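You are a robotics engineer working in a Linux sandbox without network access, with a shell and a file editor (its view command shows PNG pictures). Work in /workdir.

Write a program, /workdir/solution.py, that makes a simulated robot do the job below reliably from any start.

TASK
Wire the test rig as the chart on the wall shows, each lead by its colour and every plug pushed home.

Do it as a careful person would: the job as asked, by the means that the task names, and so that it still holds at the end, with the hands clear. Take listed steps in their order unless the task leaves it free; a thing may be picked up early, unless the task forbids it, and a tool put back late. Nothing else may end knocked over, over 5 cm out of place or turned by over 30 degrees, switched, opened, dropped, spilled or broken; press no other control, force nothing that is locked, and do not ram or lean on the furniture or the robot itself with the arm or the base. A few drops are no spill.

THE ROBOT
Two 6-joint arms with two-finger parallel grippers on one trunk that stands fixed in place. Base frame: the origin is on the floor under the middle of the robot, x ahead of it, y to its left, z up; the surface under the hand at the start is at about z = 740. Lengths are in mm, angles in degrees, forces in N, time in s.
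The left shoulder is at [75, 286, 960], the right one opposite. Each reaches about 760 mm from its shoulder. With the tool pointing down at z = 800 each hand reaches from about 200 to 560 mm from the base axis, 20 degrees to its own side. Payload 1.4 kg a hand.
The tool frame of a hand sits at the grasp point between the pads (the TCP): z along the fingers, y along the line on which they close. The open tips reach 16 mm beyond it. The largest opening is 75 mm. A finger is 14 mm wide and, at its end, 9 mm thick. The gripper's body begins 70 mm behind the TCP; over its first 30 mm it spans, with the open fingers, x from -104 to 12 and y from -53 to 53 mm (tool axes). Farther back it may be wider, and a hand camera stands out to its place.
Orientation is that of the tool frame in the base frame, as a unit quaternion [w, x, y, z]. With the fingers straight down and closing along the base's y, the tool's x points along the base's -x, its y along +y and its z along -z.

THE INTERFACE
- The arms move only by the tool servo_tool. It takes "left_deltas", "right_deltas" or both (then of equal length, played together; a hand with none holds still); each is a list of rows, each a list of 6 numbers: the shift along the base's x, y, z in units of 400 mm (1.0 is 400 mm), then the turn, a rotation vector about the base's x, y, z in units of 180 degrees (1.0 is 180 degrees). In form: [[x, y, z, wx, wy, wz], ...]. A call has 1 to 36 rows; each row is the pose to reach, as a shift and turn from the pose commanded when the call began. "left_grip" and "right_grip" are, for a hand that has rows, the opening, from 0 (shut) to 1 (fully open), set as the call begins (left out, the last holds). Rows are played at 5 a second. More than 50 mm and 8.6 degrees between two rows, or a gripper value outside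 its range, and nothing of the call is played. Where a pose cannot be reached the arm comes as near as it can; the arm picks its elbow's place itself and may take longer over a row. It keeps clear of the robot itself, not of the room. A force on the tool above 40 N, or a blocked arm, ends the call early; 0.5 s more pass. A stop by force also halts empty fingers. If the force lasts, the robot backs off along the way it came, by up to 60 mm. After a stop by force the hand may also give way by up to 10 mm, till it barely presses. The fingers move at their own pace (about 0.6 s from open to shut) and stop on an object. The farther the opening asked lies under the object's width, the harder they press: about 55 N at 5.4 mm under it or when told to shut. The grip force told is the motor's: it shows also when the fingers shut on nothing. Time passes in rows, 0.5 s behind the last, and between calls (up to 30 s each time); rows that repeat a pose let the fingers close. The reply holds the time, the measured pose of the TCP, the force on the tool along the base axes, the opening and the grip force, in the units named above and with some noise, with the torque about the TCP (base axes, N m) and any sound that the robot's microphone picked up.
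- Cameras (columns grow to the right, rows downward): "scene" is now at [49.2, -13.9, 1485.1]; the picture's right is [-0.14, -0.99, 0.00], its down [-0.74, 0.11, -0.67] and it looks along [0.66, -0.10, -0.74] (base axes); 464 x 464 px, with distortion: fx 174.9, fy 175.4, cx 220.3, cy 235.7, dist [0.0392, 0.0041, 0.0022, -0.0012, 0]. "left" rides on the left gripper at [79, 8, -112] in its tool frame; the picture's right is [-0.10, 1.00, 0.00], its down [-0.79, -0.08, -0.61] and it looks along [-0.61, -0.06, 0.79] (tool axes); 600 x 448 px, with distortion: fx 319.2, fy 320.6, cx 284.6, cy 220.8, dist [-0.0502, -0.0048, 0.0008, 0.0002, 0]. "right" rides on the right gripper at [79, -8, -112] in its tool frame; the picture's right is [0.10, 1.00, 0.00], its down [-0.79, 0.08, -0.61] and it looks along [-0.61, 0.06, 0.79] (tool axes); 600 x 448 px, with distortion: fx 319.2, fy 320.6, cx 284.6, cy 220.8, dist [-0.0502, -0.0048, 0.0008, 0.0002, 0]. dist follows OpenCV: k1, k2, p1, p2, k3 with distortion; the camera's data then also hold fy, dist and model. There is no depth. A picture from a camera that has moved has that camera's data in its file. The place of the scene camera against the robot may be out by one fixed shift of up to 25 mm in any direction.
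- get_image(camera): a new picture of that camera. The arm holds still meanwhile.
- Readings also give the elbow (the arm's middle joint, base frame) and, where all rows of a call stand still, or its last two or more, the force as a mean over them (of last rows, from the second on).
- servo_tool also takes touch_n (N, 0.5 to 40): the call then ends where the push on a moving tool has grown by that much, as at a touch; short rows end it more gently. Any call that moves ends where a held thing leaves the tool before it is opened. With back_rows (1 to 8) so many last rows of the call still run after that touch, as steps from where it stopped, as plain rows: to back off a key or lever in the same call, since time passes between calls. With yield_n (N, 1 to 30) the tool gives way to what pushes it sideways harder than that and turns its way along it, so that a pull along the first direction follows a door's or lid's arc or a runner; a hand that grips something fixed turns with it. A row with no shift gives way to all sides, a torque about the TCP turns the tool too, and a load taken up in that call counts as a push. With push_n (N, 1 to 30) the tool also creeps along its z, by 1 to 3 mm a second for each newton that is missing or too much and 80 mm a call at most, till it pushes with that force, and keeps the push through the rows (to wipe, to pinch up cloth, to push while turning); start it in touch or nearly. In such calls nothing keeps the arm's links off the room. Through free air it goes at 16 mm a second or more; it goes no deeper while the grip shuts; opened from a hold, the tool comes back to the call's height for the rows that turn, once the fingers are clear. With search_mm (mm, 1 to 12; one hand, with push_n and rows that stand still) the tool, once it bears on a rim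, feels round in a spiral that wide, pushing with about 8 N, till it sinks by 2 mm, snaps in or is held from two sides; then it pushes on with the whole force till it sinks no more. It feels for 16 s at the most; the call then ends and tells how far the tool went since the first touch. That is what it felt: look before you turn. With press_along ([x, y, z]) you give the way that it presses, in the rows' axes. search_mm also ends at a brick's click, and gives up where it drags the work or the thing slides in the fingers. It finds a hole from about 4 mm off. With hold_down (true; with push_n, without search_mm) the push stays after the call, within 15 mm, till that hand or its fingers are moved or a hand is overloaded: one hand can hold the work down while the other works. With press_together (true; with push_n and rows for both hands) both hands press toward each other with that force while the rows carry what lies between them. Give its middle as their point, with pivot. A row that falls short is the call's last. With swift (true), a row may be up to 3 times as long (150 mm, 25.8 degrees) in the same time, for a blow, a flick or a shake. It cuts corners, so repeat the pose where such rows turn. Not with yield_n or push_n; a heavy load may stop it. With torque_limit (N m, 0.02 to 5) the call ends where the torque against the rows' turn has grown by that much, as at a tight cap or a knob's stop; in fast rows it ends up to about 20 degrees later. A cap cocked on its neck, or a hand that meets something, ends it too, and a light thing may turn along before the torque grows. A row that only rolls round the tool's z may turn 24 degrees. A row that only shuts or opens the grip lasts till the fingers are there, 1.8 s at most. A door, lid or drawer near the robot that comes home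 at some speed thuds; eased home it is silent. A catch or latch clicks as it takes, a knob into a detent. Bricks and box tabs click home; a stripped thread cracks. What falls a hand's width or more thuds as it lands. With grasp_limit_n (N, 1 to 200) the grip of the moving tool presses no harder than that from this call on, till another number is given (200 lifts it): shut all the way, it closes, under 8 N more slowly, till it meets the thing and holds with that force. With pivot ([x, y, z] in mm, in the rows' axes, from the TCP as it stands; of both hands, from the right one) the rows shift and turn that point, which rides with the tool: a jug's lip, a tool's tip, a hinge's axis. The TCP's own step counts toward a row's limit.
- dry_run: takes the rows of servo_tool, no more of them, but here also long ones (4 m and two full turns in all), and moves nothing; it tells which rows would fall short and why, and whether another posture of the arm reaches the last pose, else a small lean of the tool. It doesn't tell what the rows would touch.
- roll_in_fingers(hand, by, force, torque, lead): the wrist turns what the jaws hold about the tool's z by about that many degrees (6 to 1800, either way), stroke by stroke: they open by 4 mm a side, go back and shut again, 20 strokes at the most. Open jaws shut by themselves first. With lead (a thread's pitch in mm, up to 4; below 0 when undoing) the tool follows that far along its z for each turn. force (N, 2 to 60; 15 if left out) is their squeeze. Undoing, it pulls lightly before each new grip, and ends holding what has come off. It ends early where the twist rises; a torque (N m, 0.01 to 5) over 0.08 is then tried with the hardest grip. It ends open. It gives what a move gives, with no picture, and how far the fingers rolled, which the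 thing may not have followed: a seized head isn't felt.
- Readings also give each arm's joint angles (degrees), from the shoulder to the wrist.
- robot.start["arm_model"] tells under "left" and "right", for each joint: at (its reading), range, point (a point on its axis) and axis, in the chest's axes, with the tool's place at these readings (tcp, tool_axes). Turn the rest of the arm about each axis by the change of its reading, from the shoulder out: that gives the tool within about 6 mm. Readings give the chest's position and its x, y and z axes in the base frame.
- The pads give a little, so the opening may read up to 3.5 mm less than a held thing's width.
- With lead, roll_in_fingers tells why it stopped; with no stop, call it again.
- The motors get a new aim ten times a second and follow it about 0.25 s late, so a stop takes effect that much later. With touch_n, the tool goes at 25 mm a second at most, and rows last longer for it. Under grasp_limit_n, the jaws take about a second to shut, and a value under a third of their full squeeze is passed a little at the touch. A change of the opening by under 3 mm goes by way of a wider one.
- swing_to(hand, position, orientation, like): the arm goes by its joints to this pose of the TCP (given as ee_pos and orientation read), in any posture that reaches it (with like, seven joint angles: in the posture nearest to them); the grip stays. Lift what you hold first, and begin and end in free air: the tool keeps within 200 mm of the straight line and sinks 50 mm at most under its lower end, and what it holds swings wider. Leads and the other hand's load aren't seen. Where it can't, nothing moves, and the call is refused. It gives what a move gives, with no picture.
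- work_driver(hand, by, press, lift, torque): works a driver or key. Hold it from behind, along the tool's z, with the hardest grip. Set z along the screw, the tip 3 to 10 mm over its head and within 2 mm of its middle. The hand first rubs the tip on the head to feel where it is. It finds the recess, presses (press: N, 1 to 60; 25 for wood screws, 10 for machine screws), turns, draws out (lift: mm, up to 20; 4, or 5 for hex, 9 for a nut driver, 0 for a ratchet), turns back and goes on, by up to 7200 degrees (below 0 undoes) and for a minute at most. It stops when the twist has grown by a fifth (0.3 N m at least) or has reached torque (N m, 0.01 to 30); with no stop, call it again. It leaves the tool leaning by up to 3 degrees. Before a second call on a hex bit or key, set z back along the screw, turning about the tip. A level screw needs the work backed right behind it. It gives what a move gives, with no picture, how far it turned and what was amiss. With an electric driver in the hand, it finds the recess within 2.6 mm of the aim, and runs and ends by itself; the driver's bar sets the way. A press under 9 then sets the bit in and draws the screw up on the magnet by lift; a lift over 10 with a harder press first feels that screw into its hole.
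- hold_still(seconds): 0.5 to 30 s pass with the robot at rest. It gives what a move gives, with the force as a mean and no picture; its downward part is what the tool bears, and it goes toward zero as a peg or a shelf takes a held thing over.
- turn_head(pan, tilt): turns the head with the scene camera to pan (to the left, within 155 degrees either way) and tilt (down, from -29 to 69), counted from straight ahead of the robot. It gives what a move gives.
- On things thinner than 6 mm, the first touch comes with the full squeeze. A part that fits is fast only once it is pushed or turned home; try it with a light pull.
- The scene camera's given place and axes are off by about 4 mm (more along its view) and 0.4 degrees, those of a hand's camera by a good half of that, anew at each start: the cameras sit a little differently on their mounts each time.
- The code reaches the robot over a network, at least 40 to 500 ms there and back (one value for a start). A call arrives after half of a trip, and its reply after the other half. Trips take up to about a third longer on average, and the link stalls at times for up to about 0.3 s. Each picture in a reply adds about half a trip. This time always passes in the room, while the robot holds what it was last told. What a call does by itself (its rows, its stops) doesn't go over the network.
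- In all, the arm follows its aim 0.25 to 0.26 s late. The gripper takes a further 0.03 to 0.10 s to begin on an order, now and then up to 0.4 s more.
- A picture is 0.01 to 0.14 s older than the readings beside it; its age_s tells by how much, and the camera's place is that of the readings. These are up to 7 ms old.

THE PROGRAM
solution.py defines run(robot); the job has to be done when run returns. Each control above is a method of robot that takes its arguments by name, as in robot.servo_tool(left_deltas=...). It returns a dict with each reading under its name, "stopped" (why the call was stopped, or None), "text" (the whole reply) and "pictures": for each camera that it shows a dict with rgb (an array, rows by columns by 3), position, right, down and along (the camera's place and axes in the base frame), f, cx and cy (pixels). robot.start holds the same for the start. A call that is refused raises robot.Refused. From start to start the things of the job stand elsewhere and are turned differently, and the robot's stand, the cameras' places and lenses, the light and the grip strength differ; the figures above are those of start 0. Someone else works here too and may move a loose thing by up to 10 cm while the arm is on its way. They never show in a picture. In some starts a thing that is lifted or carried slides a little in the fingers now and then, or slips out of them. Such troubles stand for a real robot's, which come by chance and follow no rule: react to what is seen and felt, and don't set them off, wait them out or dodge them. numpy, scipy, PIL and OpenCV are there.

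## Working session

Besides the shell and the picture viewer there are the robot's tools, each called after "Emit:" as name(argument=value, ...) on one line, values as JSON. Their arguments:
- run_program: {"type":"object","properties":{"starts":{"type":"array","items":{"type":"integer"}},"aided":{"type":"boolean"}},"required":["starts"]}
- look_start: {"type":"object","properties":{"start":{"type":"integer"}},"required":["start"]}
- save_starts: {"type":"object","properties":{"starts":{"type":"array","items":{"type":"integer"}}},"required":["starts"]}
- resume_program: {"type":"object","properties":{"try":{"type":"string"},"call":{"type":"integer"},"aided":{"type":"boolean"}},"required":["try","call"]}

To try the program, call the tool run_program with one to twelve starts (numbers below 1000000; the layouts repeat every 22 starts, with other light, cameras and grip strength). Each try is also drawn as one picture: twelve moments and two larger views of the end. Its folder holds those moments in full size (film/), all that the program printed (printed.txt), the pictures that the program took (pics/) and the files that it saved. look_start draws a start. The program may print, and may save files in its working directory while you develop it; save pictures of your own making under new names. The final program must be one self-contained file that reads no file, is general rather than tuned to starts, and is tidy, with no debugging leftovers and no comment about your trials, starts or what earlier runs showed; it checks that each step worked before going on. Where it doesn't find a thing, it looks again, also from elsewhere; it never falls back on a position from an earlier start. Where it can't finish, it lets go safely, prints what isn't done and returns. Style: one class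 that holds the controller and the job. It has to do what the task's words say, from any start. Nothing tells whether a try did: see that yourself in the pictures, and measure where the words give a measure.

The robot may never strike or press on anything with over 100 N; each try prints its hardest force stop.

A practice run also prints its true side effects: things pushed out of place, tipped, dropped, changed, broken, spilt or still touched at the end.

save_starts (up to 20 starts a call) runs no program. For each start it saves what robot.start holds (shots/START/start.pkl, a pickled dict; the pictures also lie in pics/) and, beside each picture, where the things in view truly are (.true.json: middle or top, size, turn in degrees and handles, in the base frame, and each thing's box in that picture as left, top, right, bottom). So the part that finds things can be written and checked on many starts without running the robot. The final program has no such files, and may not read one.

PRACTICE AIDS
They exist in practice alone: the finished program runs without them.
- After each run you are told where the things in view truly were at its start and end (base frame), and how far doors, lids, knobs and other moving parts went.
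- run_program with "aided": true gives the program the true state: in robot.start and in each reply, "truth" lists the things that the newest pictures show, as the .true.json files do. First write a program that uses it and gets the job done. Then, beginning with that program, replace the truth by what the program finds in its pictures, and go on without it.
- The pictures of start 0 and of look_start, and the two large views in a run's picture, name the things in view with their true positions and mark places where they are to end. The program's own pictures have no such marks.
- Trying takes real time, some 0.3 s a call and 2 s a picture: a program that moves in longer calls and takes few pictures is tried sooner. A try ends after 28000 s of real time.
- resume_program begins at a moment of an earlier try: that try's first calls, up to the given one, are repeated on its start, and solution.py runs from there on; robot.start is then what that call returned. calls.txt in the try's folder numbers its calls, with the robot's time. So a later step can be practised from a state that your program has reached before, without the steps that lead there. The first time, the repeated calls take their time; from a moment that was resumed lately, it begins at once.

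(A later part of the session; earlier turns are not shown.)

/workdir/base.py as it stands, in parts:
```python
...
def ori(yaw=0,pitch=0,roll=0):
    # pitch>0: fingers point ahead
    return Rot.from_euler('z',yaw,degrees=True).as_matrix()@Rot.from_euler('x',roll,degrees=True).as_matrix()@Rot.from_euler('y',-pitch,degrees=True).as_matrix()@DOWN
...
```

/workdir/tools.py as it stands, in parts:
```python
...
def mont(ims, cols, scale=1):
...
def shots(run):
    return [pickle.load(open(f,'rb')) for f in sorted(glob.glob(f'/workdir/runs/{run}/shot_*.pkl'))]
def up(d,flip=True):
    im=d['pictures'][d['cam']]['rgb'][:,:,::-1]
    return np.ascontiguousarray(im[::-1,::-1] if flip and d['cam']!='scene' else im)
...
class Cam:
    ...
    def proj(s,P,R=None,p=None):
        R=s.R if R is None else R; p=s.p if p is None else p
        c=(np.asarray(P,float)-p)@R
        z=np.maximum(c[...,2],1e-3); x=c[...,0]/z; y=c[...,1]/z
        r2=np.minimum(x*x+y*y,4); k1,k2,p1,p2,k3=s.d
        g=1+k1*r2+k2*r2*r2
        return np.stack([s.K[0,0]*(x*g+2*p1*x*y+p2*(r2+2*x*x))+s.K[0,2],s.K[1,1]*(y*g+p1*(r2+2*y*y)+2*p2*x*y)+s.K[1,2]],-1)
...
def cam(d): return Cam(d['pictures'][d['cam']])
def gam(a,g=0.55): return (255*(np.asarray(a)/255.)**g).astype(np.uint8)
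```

View /workdir/tmp/a.png

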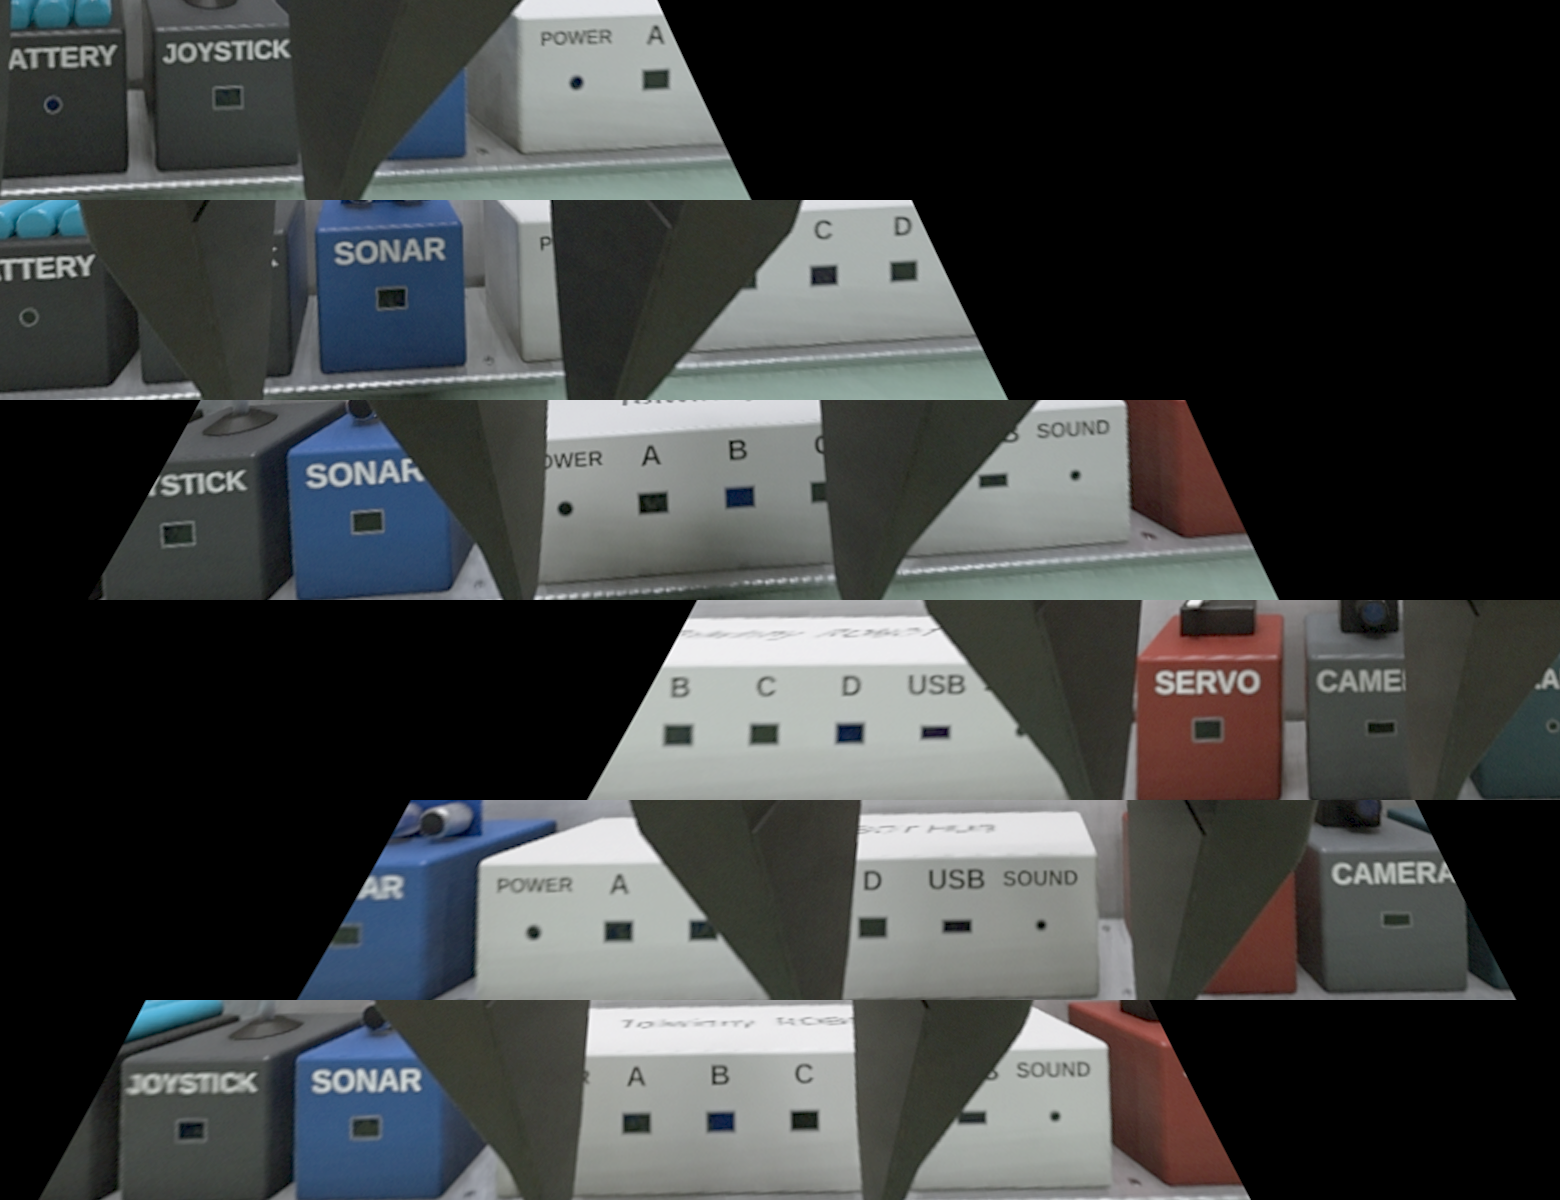

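```bash
cd /workdir; cat > fing.py <<'E'
from tools import *
S=shots('005_start0')
ims=[]
for i in (12,14,15,27,29,30):
    a=gam(up(S[i]),0.5)[0:300,30:570].copy()
    for x in range(50,570,50):
        cv2.line(a,(x-30,0),(x-30,299),(0,255,255) if x%100==0 else (0,120,120),1)
    for y in range(50,300,50): cv2.line(a,(0,y),(540,y),(0,255,255) if y%100==0 else (0,120,120),1)
    ims.append(a)
cv2.imwrite('tmp/a.png',mont(ims,3,1.2))
E
python3 fing.py
```

```text
(no output)
```

View /workdir/tmp/a.png

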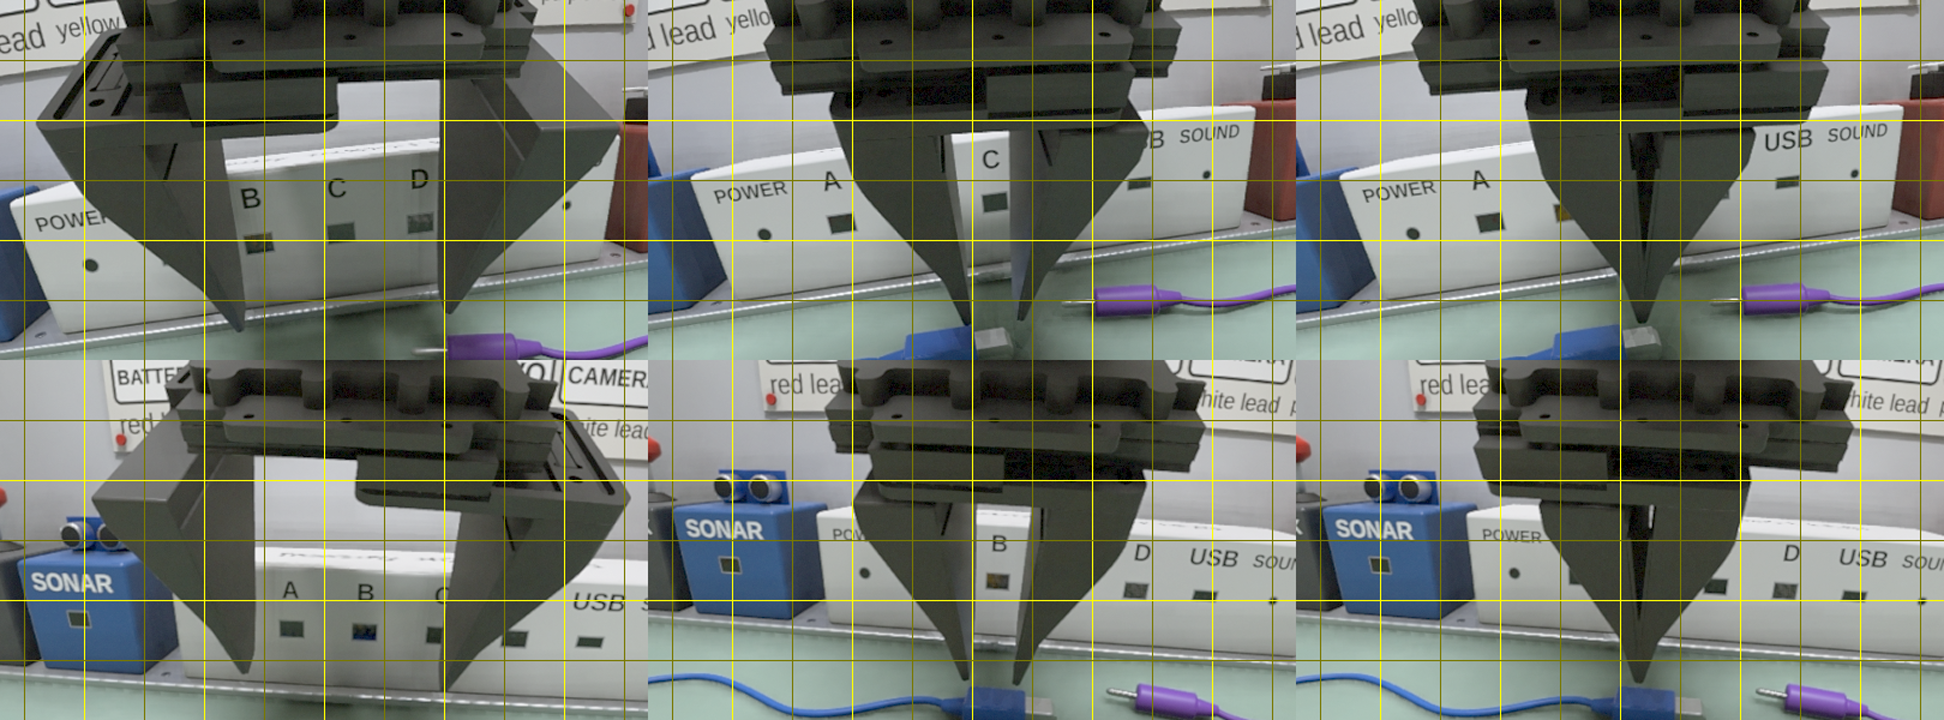

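```bash
cd /workdir; cat >> tools.py <<'E'
def quat(q): return Rot.from_quat([q[1],q[2],q[3],q[0]]).as_matrix()
def mount(h):
    s=1 if h=='left' else -1
    d=pickle.load(open('/workdir/shots/0/start.pkl','rb')); c=Cam(d['pictures'][h])
    R=quat(d[h+'_orientation']); return R.T@c.R, R.T@(c.p-np.array(d[h+'_ee_pos']))
MOUNT={h:mount(h) for h in('left','right')}
def grip_mask(c,h,w,grow=5):
    R,p=MOUNT[h]; m=np.zeros(c.rgb.shape[:2],np.uint8)
    parts=[[(x,y,z) for x in(-100,12) for y in(-40,40) for z in(-95,-59)]]
    for s in(1,-1):
        a=[(6,0,14),(6,2.5,14),(-6,0,14),(-6,2.5,14),(6,1,-10),(6,7,-10),(-28,1,-10),(-28,7,-10)]
        b=a[4:]+[(7,2.5,-60),(7,21,-60),(7,20,-48),(-90,3,-50),(-90,21,-50)]
        parts+=[[(x,s*(y+w/2),z) for x,y,z in q] for q in(a,b)]
    for q in parts:
        uv=c.proj(np.array(q,float),R,p)
        cv2.fillConvexPoly(m,cv2.convexHull(np.round(uv).astype(np.int32)),1)
    return cv2.dilate(m,np.ones((2*grow+1,)*2,np.uint8))>0 if grow else m>0
E
cat > fing.py <<'E'
from tools import *
print(MOUNT)
S=shots('005_start0')
ims=[]
for i,w in zip((12,14,15,27,29,30),(75,16.5,0)*2):
    a=gam(up(S[i],False),0.5).copy()
    m=grip_mask(cam(S[i]),S[i]['cam'],w,0)
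    cs,_=cv2.findContours(m.astype(np.uint8),cv2.RETR_LIST,cv2.CHAIN_APPROX_NONE)
    cv2.drawContours(a,cs,-1,(0,255,255),1)
    ims.append(a[::-1,::-1][0:300,30:570])
cv2.imwrite('tmp/a.png',mont(ims,3,1.1))
E
python3 fing.py
```

```text
{'left': (array([[-9.66988585e-02, -7.87774040e-01, -6.08326716e-01],
       [ 9.95313601e-01, -7.67855343e-02, -5.87776891e-02],
       [-4.07154293e-04, -6.11159590e-01,  7.91507290e-01]]), array([  79.73850449,    8.00274824, -112.02525127])), 'right': (array([[ 0.09686443, -0.7879381 , -0.60808785],
       [ 0.99529571,  0.07549699,  0.06071786],
       [-0.00193311, -0.61110862,  0.79154438]]), array([  79.90050916,   -7.11714872, -112.2434623 ]))}
```

View /workdir/tmp/a.png

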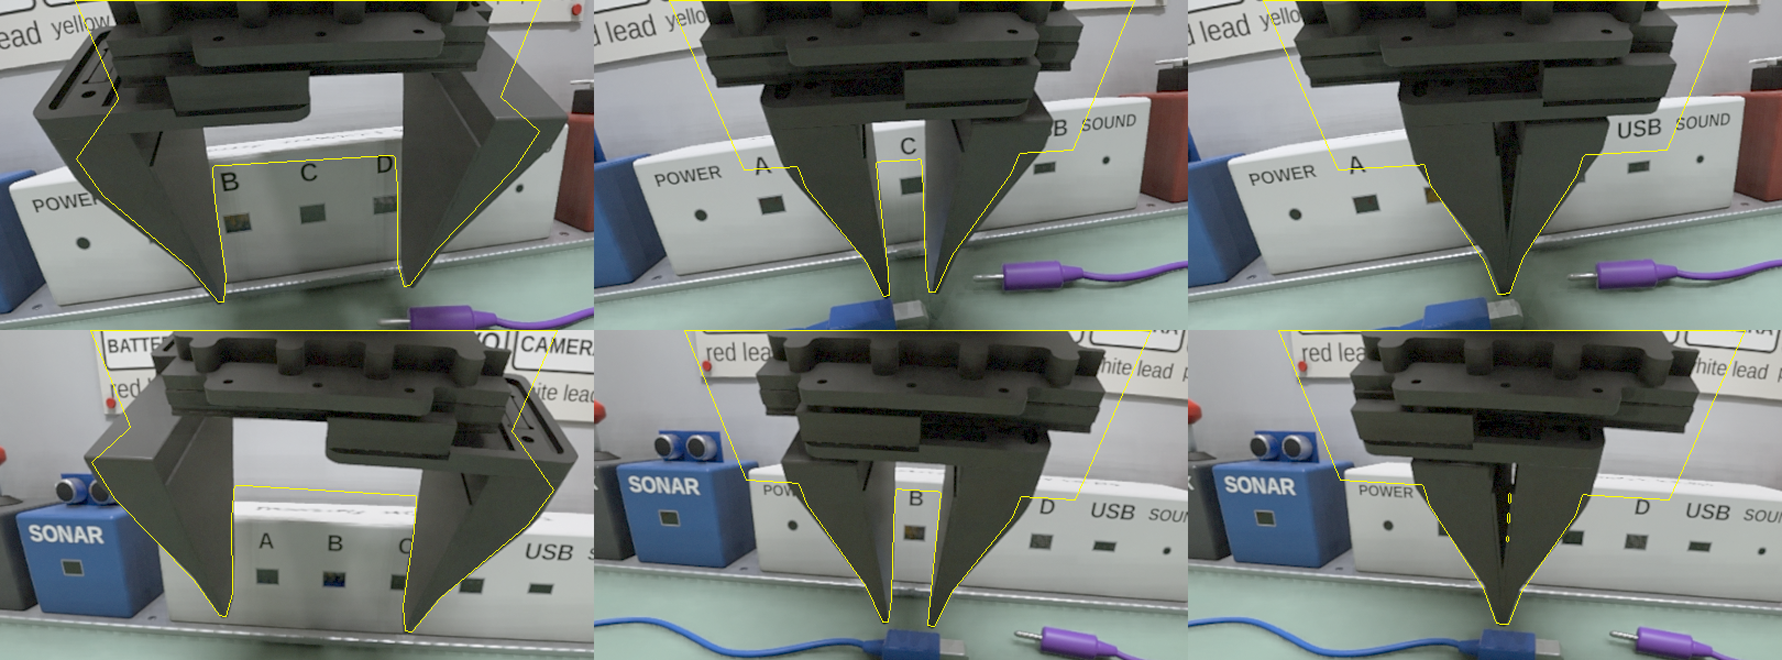

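```bash
cd /workdir; python3 - <<'E'
s=open('tools.py').read()
s=s.replace("for y in(-40,40) for z in(-95,-59)","for y in(-40,40) for z in(-100,-70)").replace("[(7,2.5,-60),(7,21,-60),(7,20,-48),(-90,3,-50),(-90,21,-50)]","[(8,2.5,-70),(8,22,-70),(8,21,-52),(-90,3,-50),(-90,21,-50),(-90,22,-70),(-90,3,-70)]")
open('tools.py','w').write(s)
E
python3 -c "
from tools import *
for s in range(0,24,3):
    d=pickle.load(open(f'shots/{s}/start.pkl','rb'))
    o=[]
    for h in('left','right'):
        c=Cam(d['pictures'][h]);R=quat(d[h+'_orientation'])
        o+=[(R.T@(c.p-np.array(d[h+'_ee_pos']))).round(1),Rot.from_matrix(R.T@c.R@MOUNT[h][0].T).as_rotvec(degrees=True).round(2)]
    print(s,*o)
"
cat > ba.py <<'E'
from tools import *
from scipy.optimize import least_squares
from scipy import ndimage as ndi
S=shots('005_start0')
idx=list(range(1,31)); W={i:75 for i in idx}; W.update({13:30,14:16.5,15:0,28:30,29:16.5,30:0})
PY=np.array([382,298,214,126,84,42,0,-42,-84,-126,-214,-298,-382.])
KIND='rqqrqqqqusqus'
SZ={'q':(12.5,9.5),'u':(13,5.5),'r':(6.5,6.5),'s':(4.6,4.6)}
O=np.array([570,-105,780.])
def rect(c,R,p,x=0,res=0.5):
    Y,Z=np.meshgrid(np.arange(440,-440,-res),np.arange(60,-60,-res))
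    P=np.stack([Y*0+x,Y,Z],-1)
    uv=c.proj(P,R,p).astype(np.float32)
    return cv2.remap(c.rgb,uv[...,0],uv[...,1],cv2.INTER_CUBIC),cv2.remap((~c.mask).astype(np.uint8),uv[...,0],uv[...,1],cv2.INTER_NEAREST)>0
def scoremap(im,ok,k,res=0.5):
    g=np.log(im.astype(np.float32).mean(2)+8)
    w,h=SZ[k]; Y,Z=np.meshgrid(np.arange(-20,21)*res,np.arange(-20,21)*res)
    d=np.hypot(Y,Z)-w/2 if k in'rs' else np.maximum(abs(Y)-w/2,abs(Z)-h/2)
    ins=(d<-0.3)&(d>-2); ring=(d>0.2)&(d<1.3)
    f=lambda m:cv2.filter2D(g,-1,(m/m.sum()).astype(np.float32))
    a,b=Y/(w/2+.5),Z/(h/2+.5)
    sc=np.min([f(ring&q)-f(ins&q) for q in (a>=abs(b),-a>=abs(b),b>=abs(a),-b>=abs(a))],0)
    return sc*(cv2.erode(ok.astype(np.uint8),(d<2).astype(np.uint8))>0)
if __name__=='__main__':
  out={}
  for i in idx:
    c=cam(S[i]); c.mask=grip_mask(c,S[i]['cam'],W[i],2)
    im,ok=rect(c,c.R,c.p-O)
    M={k:scoremap(im,ok,k) for k in SZ}
    best=np.max(list(M.values()),0)
    pk=(best==ndi.maximum_filter(best,25))&(best>0.12)
    L=[(440-x*.5,60-y*.5,max(M,key=lambda k:M[k][y,x]),best[y,x]) for y,x in zip(*np.nonzero(pk))]
    print(i,' '.join(f'{k}({y:.0f},{z:.0f}|{s:.2f})' for y,z,k,s in sorted(L,reverse=True)))
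    out[i]=L
  pickle.dump(out,open('tmp/cands.pkl','wb'))
E
python3 ba.py | cut -c1-260
```

```text
0 [  79.7    8.  -112. ] [0. 0. 0.] [  79.9   -7.1 -112.2] [0. 0. 0.]
3 [  80.3    7.7 -112.1] [ 0.05 -0.13  0.05] [  80.5   -7.7 -112.4] [ 0.13 -0.04 -0.01]
6 [  79.3    7.5 -112. ] [-0.04 -0.01  0.13] [  79.4   -8.5 -112.5] [ 0.09 -0.03  0.02]
9 [  79.9    8.1 -112. ] [ 0.07 -0.15  0.06] [  80.1   -6.9 -112.6] [ 0.16 -0.14 -0.09]
12 [  79.4    8.4 -112.3] [ 0.03 -0.02  0.  ] [  79.1   -6.6 -112.7] [ 0.06 -0.09 -0.11]
15 [  79.2    7.8 -112.4] [0.11 0.01 0.02] [  79.    -8.2 -112.5] [ 0.15 -0.08 -0.01]
18 [  80.1    8.1 -111.9] [ 0.14 -0.2   0.04] [  79.9   -6.6 -112.4] [ 0.17 -0.09 -0.02]
21 [  79.2    7.3 -112. ] [ 0.04 -0.02  0.05] [  79.4   -9.  -112.7] [ 0.03  0.01 -0.06]
1 s(392,21|0.85) s(389,38|0.48) s(387,-38|0.22) s(384,60|0.21) s(381,36|0.22) r(379,-2|0.81) s(376,21|0.61) s(372,-37|0.22) r(369,38|0.46) s(368,52|0.16) u(366,22|0.44) s(364,-36|0.21) s(360,36|0.26) s(357,-36|0.20) s(356,22|0.87) u(355,30|0.34) q(350,-48|0.13
2 q(429,-50|0.19) s(423,-37|0.17) s(416,-38|0.29) q(412,-50|0.18) s(380,1|0.22) s(379,26|0.46) s(378,-36|0.20) r(372,40|0.29) u(368,60|0.20) q(368,-47|0.17) s(364,-36|0.17) r(357,24|0.65) s(356,-36|0.18) q(350,34|0.29) u(348,18|0.15) q(347,-46|0.21) s(344,-34|
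3 s(436,-6|0.50) u(430,-54|0.18) s(424,-40|0.34) u(424,-53|0.20) s(420,13|0.28) s(419,-26|0.13) s(418,-42|0.32) u(410,-52|0.18) s(406,-42|0.27) u(404,-52|0.19) s(399,-41|0.20) u(393,-52|0.17) s(388,-40|0.23) r(380,-51|0.15) s(330,-6|0.12) u(326,-36|0.28) u(325
4 s(440,-21|0.54) u(440,-54|0.17) s(432,-16|0.43) s(422,-42|0.33) u(420,-53|0.17) s(418,17|0.87) u(413,27|0.24) s(404,-42|0.23) s(402,20|0.75) u(401,-52|0.19) s(397,-42|0.21) s(396,36|0.53) s(388,-42|0.23) r(388,-4|1.10) s(386,21|0.55) r(376,-50|0.13) s(375,-4
5 s(440,-22|0.46) r(434,-6|0.12) q(434,-60|0.21) s(432,-17|0.45) s(428,16|0.53) s(426,-26|0.12) s(426,-36|0.13) s(424,-46|0.33) s(419,30|0.13) u(416,22|0.24) s(415,14|0.67) s(409,30|0.13) s(404,16|0.88) u(400,-56|0.16) s(399,-46|0.23) s(398,34|0.57) s(398,42|0
6 s(420,-48|0.20) q(415,-60|0.18) s(408,-48|0.19) r(398,-9|0.79) s(395,-47|0.24) s(384,14|0.55) s(383,33|0.65) s(373,16|0.84) u(373,-56|0.16) s(370,-46|0.23) s(361,34|0.46) s(356,-44|0.26) u(354,-54|0.19) s(352,37|0.47) u(348,11|0.12) u(347,-1|0.13) u(346,-11|
7 s(430,-56|0.22) s(422,-55|0.22) s(411,-54|0.23) r(400,-16|0.80) s(396,-54|0.20) s(386,-53|0.22) u(377,18|0.25) s(376,9|0.85) s(376,25|0.14) s(375,-52|0.24) s(364,53|0.15) s(362,30|0.48) s(358,-50|0.25) s(356,50|0.14) u(352,2|0.14) s(347,60|0.14) s(346,-22|0.
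8 u(354,-58|0.13) s(346,-48|0.31) q(340,-60|0.19) s(336,-48|0.22) s(330,-48|0.24) s(328,16|0.38) s(321,-47|0.22) s(320,16|0.61) q(315,26|0.21) q(312,-8|0.33) s(312,39|0.42) s(310,18|0.64) s(308,-46|0.28) u(304,-56|0.16) q(300,26|0.21) s(300,-46|0.20) u(298,38|
9 u(348,-55|0.22) s(334,-56|0.16) s(324,6|0.13) s(321,-54|0.23) q(316,-17|0.68) s(314,10|0.72) s(313,-54|0.19) s(304,42|0.31) s(302,-54|0.21) u(298,34|0.20) s(298,8|0.71) q(292,18|0.20) s(291,42|0.30) s(285,34|0.15) s(284,-52|0.19) s(283,9|0.13) q(274,42|0.28)
10 s(286,-60|0.30) s(280,-50|0.33) s(268,-19|0.19) s(266,-40|0.17) s(262,-48|0.25) s(254,13|0.69) q(253,-60|0.20) s(252,-48|0.26) s(246,36|0.43) r(242,16|0.91) s(239,-47|0.25) s(237,38|0.41) s(231,-46|0.27) q(228,46|0.55) q(228,-7|0.33) s(227,56|0.48) u(226,-5
11 u(271,-47|0.13) s(270,-37|0.19) u(256,-45|0.14) s(255,-34|0.22) u(250,-23|0.24) s(248,3|0.14) s(246,-13|0.19) s(237,-34|0.23) s(232,28|0.46) u(226,-42|0.16) r(226,27|1.03) s(226,-32|0.23) s(222,52|0.47) q(212,60|0.30) q(210,5|0.82) s(210,-30|0.19) q(210,35|
12 s(217,-46|0.29) s(208,-46|0.27) u(202,-55|0.15) s(191,-44|0.42) u(189,-54|0.17) s(178,38|0.17) s(172,-42|0.28) u(171,23|0.13) u(170,-52|0.18) s(164,5|0.12) s(164,-12|0.15) s(162,-26|0.19) s(155,38|0.56) r(152,23|0.67) u(149,-51|0.20) s(148,-42|0.25) s(140,-
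13 s(234,-46|0.27) s(226,-45|0.30) u(216,-53|0.14) s(213,-44|0.30) s(212,17|0.17) s(199,-43|0.31) s(196,57|0.32) s(195,38|0.60) u(194,-52|0.17) s(190,-42|0.39) u(186,56|0.29) u(176,-50|0.18) s(172,-32|0.18) s(170,-40|0.27) u(166,-50|0.19) s(163,8|0.12) s(162,-
14 s(240,-46|0.29) u(236,-54|0.13) s(232,-46|0.27) s(224,-45|0.31) u(223,-54|0.15) s(211,22|0.87) s(210,-44|0.30) u(200,-52|0.17) s(197,56|0.40) s(196,38|0.62) s(190,-42|0.39) u(186,56|0.29) u(186,39|0.59) u(181,-50|0.16) s(172,-40|0.22) u(168,-50|0.18) s(165,
15 s(226,-45|0.30) u(222,-54|0.14) s(214,-44|0.33) s(212,22|0.93) s(204,-44|0.30) s(198,56|0.34) s(194,38|0.65) u(194,-52|0.16) s(190,-42|0.38) u(186,56|0.28) u(181,-50|0.18) s(178,-34|0.22) s(171,-40|0.20) u(166,-50|0.18) s(166,36|0.18) s(162,-16|0.14) s(162,
16 s(56,-55|0.14) s(35,-55|0.13) q(28,-18|1.25) s(24,3|0.31) s(23,10|0.25) s(13,-54|0.12) s(9,32|0.14) s(6,-54|0.13) s(-2,-54|0.13) s(-14,33|0.20) s(-14,10|0.38) q(-15,-18|1.43) s(-16,-54|0.13) s(-18,3|0.37) s(-29,-54|0.13) s(-34,32|0.25) s(-45,-54|0.12) q(-56
17 s(-37,-48|0.15) s(-56,-48|0.18) u(-59,-11|1.42) q(-62,12|0.42) s(-80,-48|0.24) q(-91,12|0.23) s(-97,-48|0.18) r(-98,12|0.22) s(-102,-11|1.45) s(-106,-48|0.18) s(-112,11|0.22) u(-114,-56|0.13) s(-120,12|0.24) u(-124,-56|0.14) s(-130,-46|0.30) u(-132,-56|0.16
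18 s(101,-54|0.13) s(93,-54|0.13) s(86,-54|0.14) s(72,-54|0.15) s(68,10|0.35) q(66,-17|1.18) s(62,3|0.26) s(58,-54|0.15) s(50,32|0.12) s(44,-54|0.15) s(36,-54|0.13) s(28,-54|0.14) s(24,10|0.34) q(23,-17|1.24) s(12,-54|0.14) s(1,-54|0.16) s(-7,-54|0.15) s(-11,3
19 s(23,-48|0.16) q(18,-60|0.13) s(14,-48|0.17) s(6,-48|0.19) q(0,-60|0.15) s(-2,-48|0.19) q(-10,-60|0.17) s(-16,-48|0.19) s(-18,16|0.37) q(-20,-60|0.17) q(-20,-12|1.35) s(-24,9|0.39) s(-24,-48|0.19) q(-28,-60|0.17) q(-38,-60|0.17) s(-44,-48|0.22) s(-52,-48|0.
20 s(180,-53|0.20) s(169,-56|0.14) s(157,-56|0.12) s(150,-56|0.12) r(145,-18|1.21) r(144,4|0.19) s(144,-56|0.13) s(129,32|0.41) r(129,7|0.38) s(120,-55|0.14) s(118,36|0.39) s(106,-55|0.13) s(104,4|0.49) q(102,-18|1.28) s(90,-54|0.12) s(62,10|0.29) q(60,-17|1.3
21 s(92,-50|0.17) s(80,-50|0.15) s(70,-49|0.17) s(56,-49|0.21) q(56,-12|1.25) s(52,12|0.37) q(36,-60|0.14) s(34,-48|0.20) q(26,-60|0.18) s(25,-48|0.21) s(16,-48|0.20) s(16,14|0.43) q(16,-60|0.19) q(14,-12|1.24) q(4,-60|0.21) q(-6,-60|0.21) s(-10,-48|0.17) q(-1
22 s(239,-54|0.14) s(228,-20|0.16) s(227,-54|0.16) s(210,-53|0.18) s(209,8|0.43) s(204,-53|0.18) s(197,33|0.59) s(193,-52|0.29) u(190,48|0.29) q(188,38|0.49) s(178,50|0.31) s(175,-50|0.29) s(173,34|0.48) u(169,50|0.35) s(168,-25|0.27) s(168,-38|0.30) s(168,-12
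23 s(169,-48|0.23) q(164,-60|0.16) s(163,-38|0.38) s(162,-30|0.23) s(162,-20|0.23) s(158,-49|0.22) q(157,-60|0.15) s(150,10|0.26) s(146,-48|0.18) s(144,27|0.49) q(141,-60|0.16) s(136,-48|0.23) r(134,-12|1.38) s(133,28|0.46) r(133,10|0.22) q(132,-60|0.15) s(126
24 s(316,-52|0.15) s(308,-52|0.15) s(276,-52|0.31) s(268,30|0.18) s(268,38|0.28) u(268,-38|0.22) u(267,-18|0.23) u(266,-2|0.27) u(266,8|0.26) u(265,18|0.29) s(260,38|0.28) s(254,-52|0.16) s(248,6|0.26) s(248,36|0.23) s(238,-52|0.19) s(237,8|0.71) s(236,30|0.50
25 s(238,-47|0.21) q(222,-12|0.78) s(220,-47|0.21) s(215,12|0.31) s(214,30|0.17) s(202,48|0.41) u(201,-56|0.13) s(200,14|0.44) s(190,32|0.56) u(190,-56|0.14) r(189,47|0.32) s(184,-46|0.31) u(182,38|0.41) u(178,-56|0.13) s(176,48|0.42) s(169,32|0.54) s(169,-38|
26 s(378,-52|0.17) s(359,-51|0.29) s(347,-30|0.18) s(347,-44|0.23) s(346,-8|0.18) s(346,-22|0.17) u(340,-50|0.19) s(340,8|0.21) s(333,26|0.49) s(330,8|0.72) s(326,28|0.51) s(316,8|0.48) s(310,-51|0.16) q(310,-15|0.92) s(308,34|0.45) s(306,10|0.32) s(299,36|0.4
27 s(312,-46|0.21) s(300,-13|0.39) s(296,-46|0.21) s(286,-46|0.20) s(284,14|0.75) s(281,37|0.37) u(269,-56|0.12) s(268,-46|0.28) q(262,60|0.50) s(262,38|0.31) u(258,-36|0.24) u(258,-18|0.24) u(258,2|0.27) u(256,23|0.26) u(256,-56|0.13) u(250,36|0.32) s(244,-46
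28 s(322,-46|0.21) s(309,-45|0.19) q(308,-10|0.45) s(304,15|0.50) s(296,-45|0.27) s(290,34|0.39) q(290,22|0.29) s(288,14|0.70) s(286,-45|0.25) s(272,-44|0.33) u(272,-54|0.12) u(271,56|0.37) s(268,37|0.28) u(262,-6|0.24) u(262,-20|0.21) u(262,-30|0.22) u(262,8|
29 s(318,-46|0.18) s(304,-46|0.26) s(304,-12|0.19) s(299,13|0.51) s(292,33|0.40) s(292,-46|0.21) q(290,22|0.28) s(288,14|0.68) s(282,-46|0.22) s(271,-45|0.33) u(269,56|0.52) s(268,36|0.30) u(262,8|0.25) u(262,-8|0.25) u(262,-28|0.25) u(261,24|0.23) u(256,-54|0
30 s(326,-46|0.18) s(314,-46|0.24) s(304,14|0.57) s(304,-46|0.24) s(303,-12|0.25) s(292,-46|0.24) s(290,34|0.38) q(290,22|0.27) s(290,13|0.68) s(282,-46|0.23) s(272,-45|0.31) u(270,56|0.49) s(268,36|0.36) u(262,-30|0.22) u(262,3|0.23) u(262,-6|0.24) u(262,-19|
```

```bash
cd /workdir; cat > ba2.py <<'E'
from ba import *
import itertools
C=pickle.load(open('tmp/cands.pkl','rb'))
def assoc(L):
    L=[l for l in L if l[3]>0.3 and abs(l[1])<40]
    A=np.array([l[0]+1j*l[1] for l in L]); sc=np.array([l[3] for l in L])
    kk=[l[2] for l in L]
    comp=np.array([[1.0 if (a==b) else 0.4 if(a in 'rs' and b in 'rs') else 0 for b in KIND] for a in kk])*sc[:,None]**2
    best=(0,None)
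    for a,b in itertools.permutations(range(len(L)),2):
        for i,j in itertools.combinations(range(13),2):
            if comp[a,i]==0 or comp[b,j]==0 or abs(A[a].real-PY[i])>45 or abs(A[b].real-PY[j])>45: continue
            s=(A[a]-A[b])/(PY[i]-PY[j])
            if abs(abs(s)-1)>0.15 or abs(np.angle(s))>0.1: continue
            E=(A[:,None]-A[a])/s+PY[i]-PY[None]
            ok=(abs(E.imag)<1.5)&(abs(E.real)<2+0.05*abs(PY-(PY[i]+PY[j])/2))
            v=(ok*comp); t=v.max(0).sum()
            if t>best[0]: best=(t,{m:L[v[:,m].argmax()] for m in range(13) if v[:,m].max()>0})
    return best[1]
obs={}
for i in idx:
    c=cam(S[i]); m=assoc(C[i])
    obs[i]={k:c.proj(O+[0,l[0],l[1]]) for k,l in m.items()}
    print(i,sorted(m),end='; ')
pickle.dump(obs,open('tmp/obs.pkl','wb'))
# bundle
def unpack(x):
    P=np.zeros((13,3)); P[:,1]=PY; P[[0,1,2,10,11,12]]+=x[:18].reshape(6,3); return P,x[18:21],x[21:].reshape(-1,6)
cs={i:cam(S[i]) for i in idx}
def res(x):
    P,o,D=unpack(x); r=[]
    for i,d in zip(idx,D):
        c=cs[i]; R=Rot.from_rotvec(d[:3],degrees=True).as_matrix()@c.R
        k=list(obs[i]); r+=[(c.proj(P[k],R,c.p+d[3:]-O-o)-np.array([obs[i][j] for j in k])).ravel()/0.3,d[:3]/5,d[3:]/15]
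    return np.concatenate(r)
s=least_squares(res,np.zeros(21+6*len(idx)),loss='soft_l1')
P,o,D=unpack(s.x); print(); print(P.round(2).T,o+O,s.cost)
print(D.round(1)[::3])
pickle.dump((P,o+O,dict(zip(idx,D))),open('tmp/ba.pkl','wb'))
E
python3 ba2.py
```

```text
1 [0, 1, 3, 4]; Traceback (most recent call last):
  File "/workdir/ba2.py", line 23, in <module>
    obs[i]={k:c.proj(O+[0,l[0],l[1]]) for k,l in m.items()}
                                                 ^^^^^^^
AttributeError: 'NoneType' object has no attribute 'items'
```

```bash
cd /workdir; sed -i 's/l\[3\]>0.3 and/l[3]>0.2 and/; s/    c=cam(S\[i\]); m=assoc(C\[i\])/    c=cam(S[i]); m=assoc(C[i])\n    if not m or len(m)<3: continue/; s/^# bundle/idx=list(obs)/' ba2.py; python3 ba2.py
```

```text
1 [0, 1, 3, 4]; 3 [1, 4, 5]; 4 [0, 1, 3, 4]; 5 [0, 2, 6, 7]; 6 [0, 1, 2, 4, 5, 6]; 7 [1, 3, 4, 7, 8, 9]; 8 [3, 6, 7]; 9 [2, 3, 4, 5, 8, 9]; 10 [4, 5, 8, 9]; 11 [5, 6, 7]; 12 [3, 5, 6, 9]; 13 [3, 6, 9]; 14 [3, 4, 8, 9]; 15 [3, 4, 8, 9]; 16 [6, 7, 8, 9, 11]; 17 [8, 9, 11]; 18 [5, 6, 7, 8, 10, 11, 12]; 19 [7, 8, 9, 10, 12]; 20 [3, 4, 5, 6, 9, 10, 11, 12]; 21 [5, 6, 7, 9, 11]; 22 [3, 4, 7, 8, 9, 11]; 23 [3, 4, 5, 8, 9, 10]; 24 [2, 3, 6, 7, 8, 10]; 25 [2, 3, 6, 7, 9]; 26 [1, 2, 4, 5, 6, 9]; 27 [2, 4, 5, 8, 9]; 28 [1, 2, 5, 7, 8, 9]; 29 [2, 3, 5, 7, 8, 9]; 30 [2, 3, 7, 8, 9]; 
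[[-1.3300e+00 -3.9000e-01 -2.2000e-01  0.0000e+00  0.0000e+00  0.0000e+00
   0.0000e+00  0.0000e+00  0.0000e+00  0.0000e+00 -1.5000e-01  8.6000e-01
   1.8400e+00]
 [ 3.8890e+02  3.0413e+02  2.1854e+02  1.2600e+02  8.4000e+01  4.2000e+01
   0.0000e+00 -4.2000e+01 -8.4000e+01 -1.2600e+02 -2.1815e+02 -3.0374e+02
  -3.9045e+02]
 [ 8.4000e-01  2.4000e-01  1.9000e-01  0.0000e+00  0.0000e+00  0.0000e+00
   0.0000e+00  0.0000e+00  0.0000e+00  0.0000e+00  1.0000e-02 -3.9000e-01
  -1.2600e+00]] [ 565.4483514  -104.99592824  778.45228319] 54.33614318401126
[[  1.1   0.6  -2.6   5.   19.5  -2.4]
 [  1.9   0.6  -2.4   4.1  14.9  -3.4]
 [  2.6   0.7  -2.3   5.8   9.9  -4. ]
 [  5.8   4.2  -0.3   2.    3.1  -9.9]
 [  3.2   1.5  -1.9   8.8   6.8  -5.7]
 [  0.2  -0.9  -0.1  -3.9 -22.    4.2]
 [  0.6  -1.4  -0.2  -5.4 -14.8   5.4]
 [  0.7  -0.9   0.1  -5.7  -9.3   4.4]
 [  0.7  -0.8  -0.3  -6.5  -3.3   5.4]
 [  0.8  -0.6  -0.2  -6.8  -3.6   2.4]]
```

```bash
cd /workdir; cat > mos.py <<'E'
from ba import *
P,o,D=pickle.load(open('tmp/ba.pkl','rb'))
st=[]
for i,d in D.items():
    if i==10: continue
    c=cam(S[i]); c.mask=grip_mask(c,S[i]['cam'],W[i],4)
    im,ok=rect(c,Rot.from_rotvec(d[:3],degrees=True).as_matrix()@c.R,c.p+d[3:]-o,res=0.25)
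    im=im.astype(np.float32); im[~ok]=np.nan; st.append(im.astype(np.float16))
import warnings; warnings.simplefilter('ignore')
M=np.concatenate([np.nanmedian(np.stack([s[:,a:a+440] for s in st]).astype(np.float32),0) for a in range(0,3520,440)],1)
M=gam(np.nan_to_num(M),0.6)[:,:,::-1].copy()
for y in range(-440,441,10):
    x=int((440-y)*4); cv2.line(M,(x,0),(x,14 if y%50==0 else 6),(0,255,255),1)
    if y%50==0: cv2.putText(M,str(y),(x-15,28),0,0.45,(0,255,255),1)
for z in range(-50,51,10):
    for x in range(0,3520,440): cv2.line(M,(x,(60-z)*4),(x+10,(60-z)*4),(0,255,255) if z else (0,0,255),1)
cv2.imwrite('tmp/a.png',np.vstack([M[:,:1760],M[:,1760:]]))
E
python3 mos.py
```

```text
(no output)
```

View /workdir/tmp/a.png

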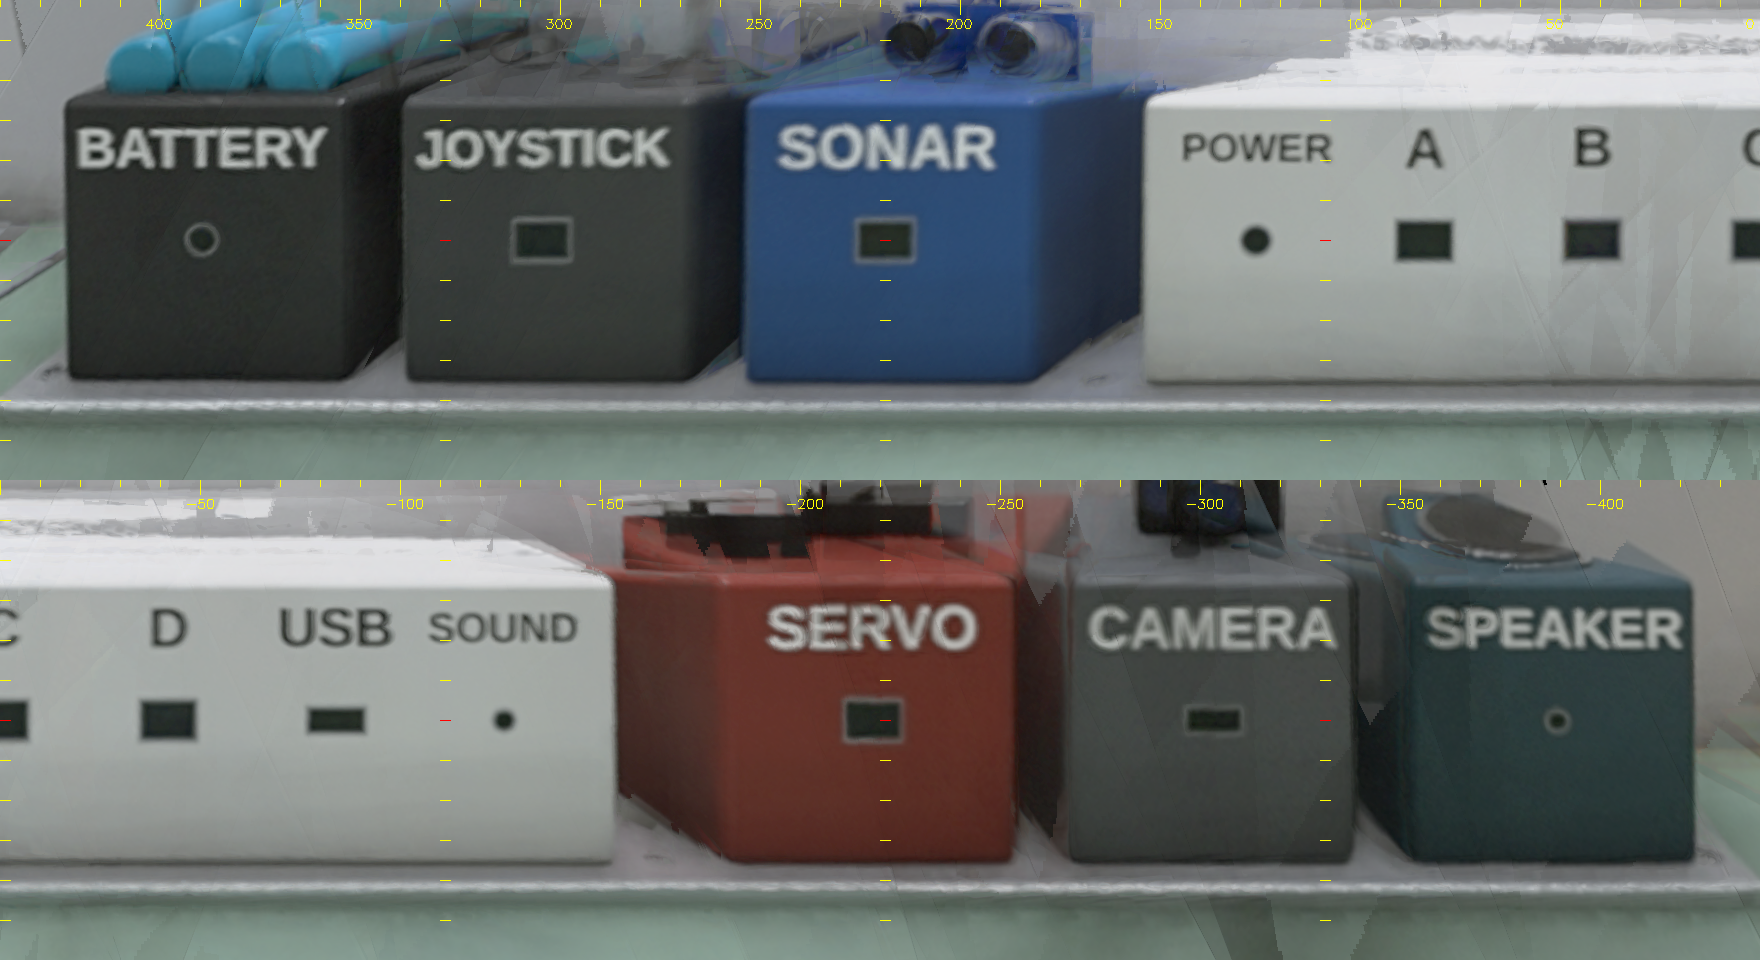

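```bash
cd /workdir; cat > kin.py <<'E'
from tools import *
J6=[0,1,3,4,5,6]
class Arm:
    def __init__(s,start,h):
        m=start['arm_model'][h]; C=np.array(start['chest axes'],float).T; c=np.array(start['chest position'])
        s.q0=np.array(m['at'])[J6]; s.lim=np.array(m['range'])[J6]
        s.pt=np.array(m['point'])[J6]@C.T+c; ax=np.array(m['axis'])[J6]@C.T; s.ax=ax/np.linalg.norm(ax,axis=1)[:,None]
        s.tcp=C@m['tcp']+c; U,_,V=np.linalg.svd(C@np.array(m['tool_axes']).T); s.R=U@V
    def fk(s,q):
        R=np.eye(3); t=np.zeros(3); A=[];P=[]
        Rs=Rot.from_rotvec(s.ax*(q-s.q0)[:,None],degrees=True).as_matrix()
        for r,a,p in zip(Rs,s.ax,s.pt):
            A.append(R@a); P.append(R@p+t); t=t+R@(p-r@p); R=R@r
        p=R@s.tcp+t; A=np.array(A); P=np.array(P)
        s.A,s.P=A,P
        return p,R@s.R,np.vstack([np.cross(A,p-P).T*np.pi/180,A.T])
    def ik(s,p,R,q=None):
        q=s.q0.copy() if q is None else q.copy()
        w=np.array([1,1,1,3,3,3.])
        for _ in range(40):
            p1,R1,J=s.fk(q); e=np.r_[p-p1,Rot.from_matrix(R@R1.T).as_rotvec(degrees=True)]*w
            if np.linalg.norm(e)<0.05: break
            J=J*w[:,None]; d=np.linalg.solve(J.T@J+0.05*np.eye(6),J.T@e)
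            q=np.clip(q+d*min(1,20/abs(d).max()),*s.lim.T)
        return q,np.linalg.norm(e)
if __name__=='__main__':
    np.set_printoptions(suppress=True,precision=2,linewidth=160)
    for st in (0,1,5):
        d=pickle.load(open(f'shots/{st}/start.pkl','rb'))
        for h in('left','right'):
            a=Arm(d,h); p,R,_=a.fk(np.array([0,0,90,90,90,0.])); print(st,h,p,(a.P-[0,0,0]).round(1).tolist(),Rot.from_matrix(R@np.diag([-1,1,-1])).as_rotvec(degrees=True))
    d=pickle.load(open(f'shots/0/start.pkl','rb')); a=Arm(d,'left')
    print(a.fk(np.array([45.1, 37.3, 97.6, 22.7, 110.4, 40.8]))[0],[404.0, -1.9, 805.2])
    print(a.fk(np.array([43.3, 74.0, 27.2, 78.3, 90.4, 42.6]))[0],[401.2, -60.1, 803.3])
    from base import ori
    for pitch in (20,30):
      print('reach, pitch',pitch)
      for x in (190,250,350,450,520):
        row=[]
        for y in (380,250,100,0,-100,-220):
            ok=[yaw for yaw in range(-180,180,10) if a.ik(np.array([x,y,756]),ori(yaw,pitch),np.array([-np.degrees(np.arctan2(y-300,x-60)),30,90,40,90,np.clip(yaw-np.degrees(np.arctan2(y-300,x-60)),-110,110)]))[1]<1]
            g=np.split(ok,np.nonzero(np.diff(ok)>10)[0]+1) if ok else []
            row.append(f'y{y}:'+','.join(f'{k[0]}..{k[-1]}' for k in g))
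        print(x,'  '.join(row))
E
python3 kin.py
```

```text
0 left [ 280.92  300.25 1043.78] [[59.9, 300.1, 919.2], [79.9, 300.1, 960.1], [79.9, 300.2, 1224.1], [324.9, 300.3, 1284.1], [364.4, 300.2, 1210.1], [324.9, 300.2, 1174.8]] [-0.   -0.01  0.02]
0 right [ 281.17 -299.78 1043.78] [[60.1, -299.9, 919.2], [80.1, -299.8, 960.1], [80.1, -299.8, 1224.1], [325.1, -299.7, 1284.1], [364.6, -299.8, 1210.1], [325.1, -299.7, 1174.8]] [-0.   -0.01  0.03]
1 left [ 281.08  300.05 1043.64] [[60.0, 300.1, 919.1], [80.0, 300.1, 960.0], [80.0, 300.1, 1224.0], [325.1, 300.1, 1284.0], [364.5, 300.1, 1210.0], [325.0, 300.0, 1174.7]] [-0. -0.  0.]
1 right [ 280.97 -299.85 1043.67] [[60.0, -299.9, 919.1], [80.0, -299.9, 960.0], [80.0, -299.9, 1224.0], [325.0, -299.9, 1284.0], [364.5, -299.9, 1210.0], [325.0, -299.9, 1174.7]] [ 0.    0.01 -0.01]
5 left [ 280.92  300.21 1043.6 ] [[59.9, 300.1, 919.0], [79.9, 300.1, 959.9], [79.9, 300.1, 1223.9], [324.9, 300.1, 1283.9], [364.4, 300.2, 1209.9], [325.0, 300.2, 1174.6]] [0.   0.   0.02]
5 right [ 281.07 -299.84 1043.62] [[60.1, -299.9, 919.0], [80.1, -299.9, 959.9], [80.1, -299.8, 1223.9], [325.1, -299.8, 1283.8], [364.6, -299.8, 1209.9], [325.1, -299.8, 1174.6]] [-0.    0.    0.02]
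[404.27  -1.17 805.18] [404.0, -1.9, 805.2]
[401.05 -60.35 803.37] [401.2, -60.1, 803.3]
reach, pitch 20
190 y380:-80..140  y250:-130..90  y100:-170..50  y0:-180..40  y-100:-180..40  y-220:-160..10
250 y380:-90..130  y250:-120..90  y100:-160..60  y0:-170..50  y-100:-170..50  y-220:-130..-10
350 y380:-90..120  y250:-120..100  y100:-140..80  y0:-160..60  y-100:-160..60  y-220:
450 y380:-100..120  y250:-120..100  y100:-140..80  y0:-150..70  y-100:-100..10  y-220:
520 y380:-100..120  y250:-120..100  y100:-130..90  y0:-100..30  y-100:  y-220:
reach, pitch 30
190 y380:-60..-10,80..130  y250:-110..-70,30..70  y100:-160..40  y0:-170..40  y-100:-180..30  y-220:-160..10
250 y380:-80..120  y250:-110..80  y100:-150..60  y0:-160..50  y-100:-170..40  y-220:-140..0
350 y380:-90..120  y250:-110..90  y100:-140..70  y0:-150..60  y-100:-160..50  y-220:-100..-20
450 y380:-90..120  y250:-110..100  y100:-130..80  y0:-140..70  y-100:-110..20  y-220:
520 y380:-100..110  y250:-110..100  y100:-130..80  y0:-110..40  y-100:-60..-20  y-220:
```

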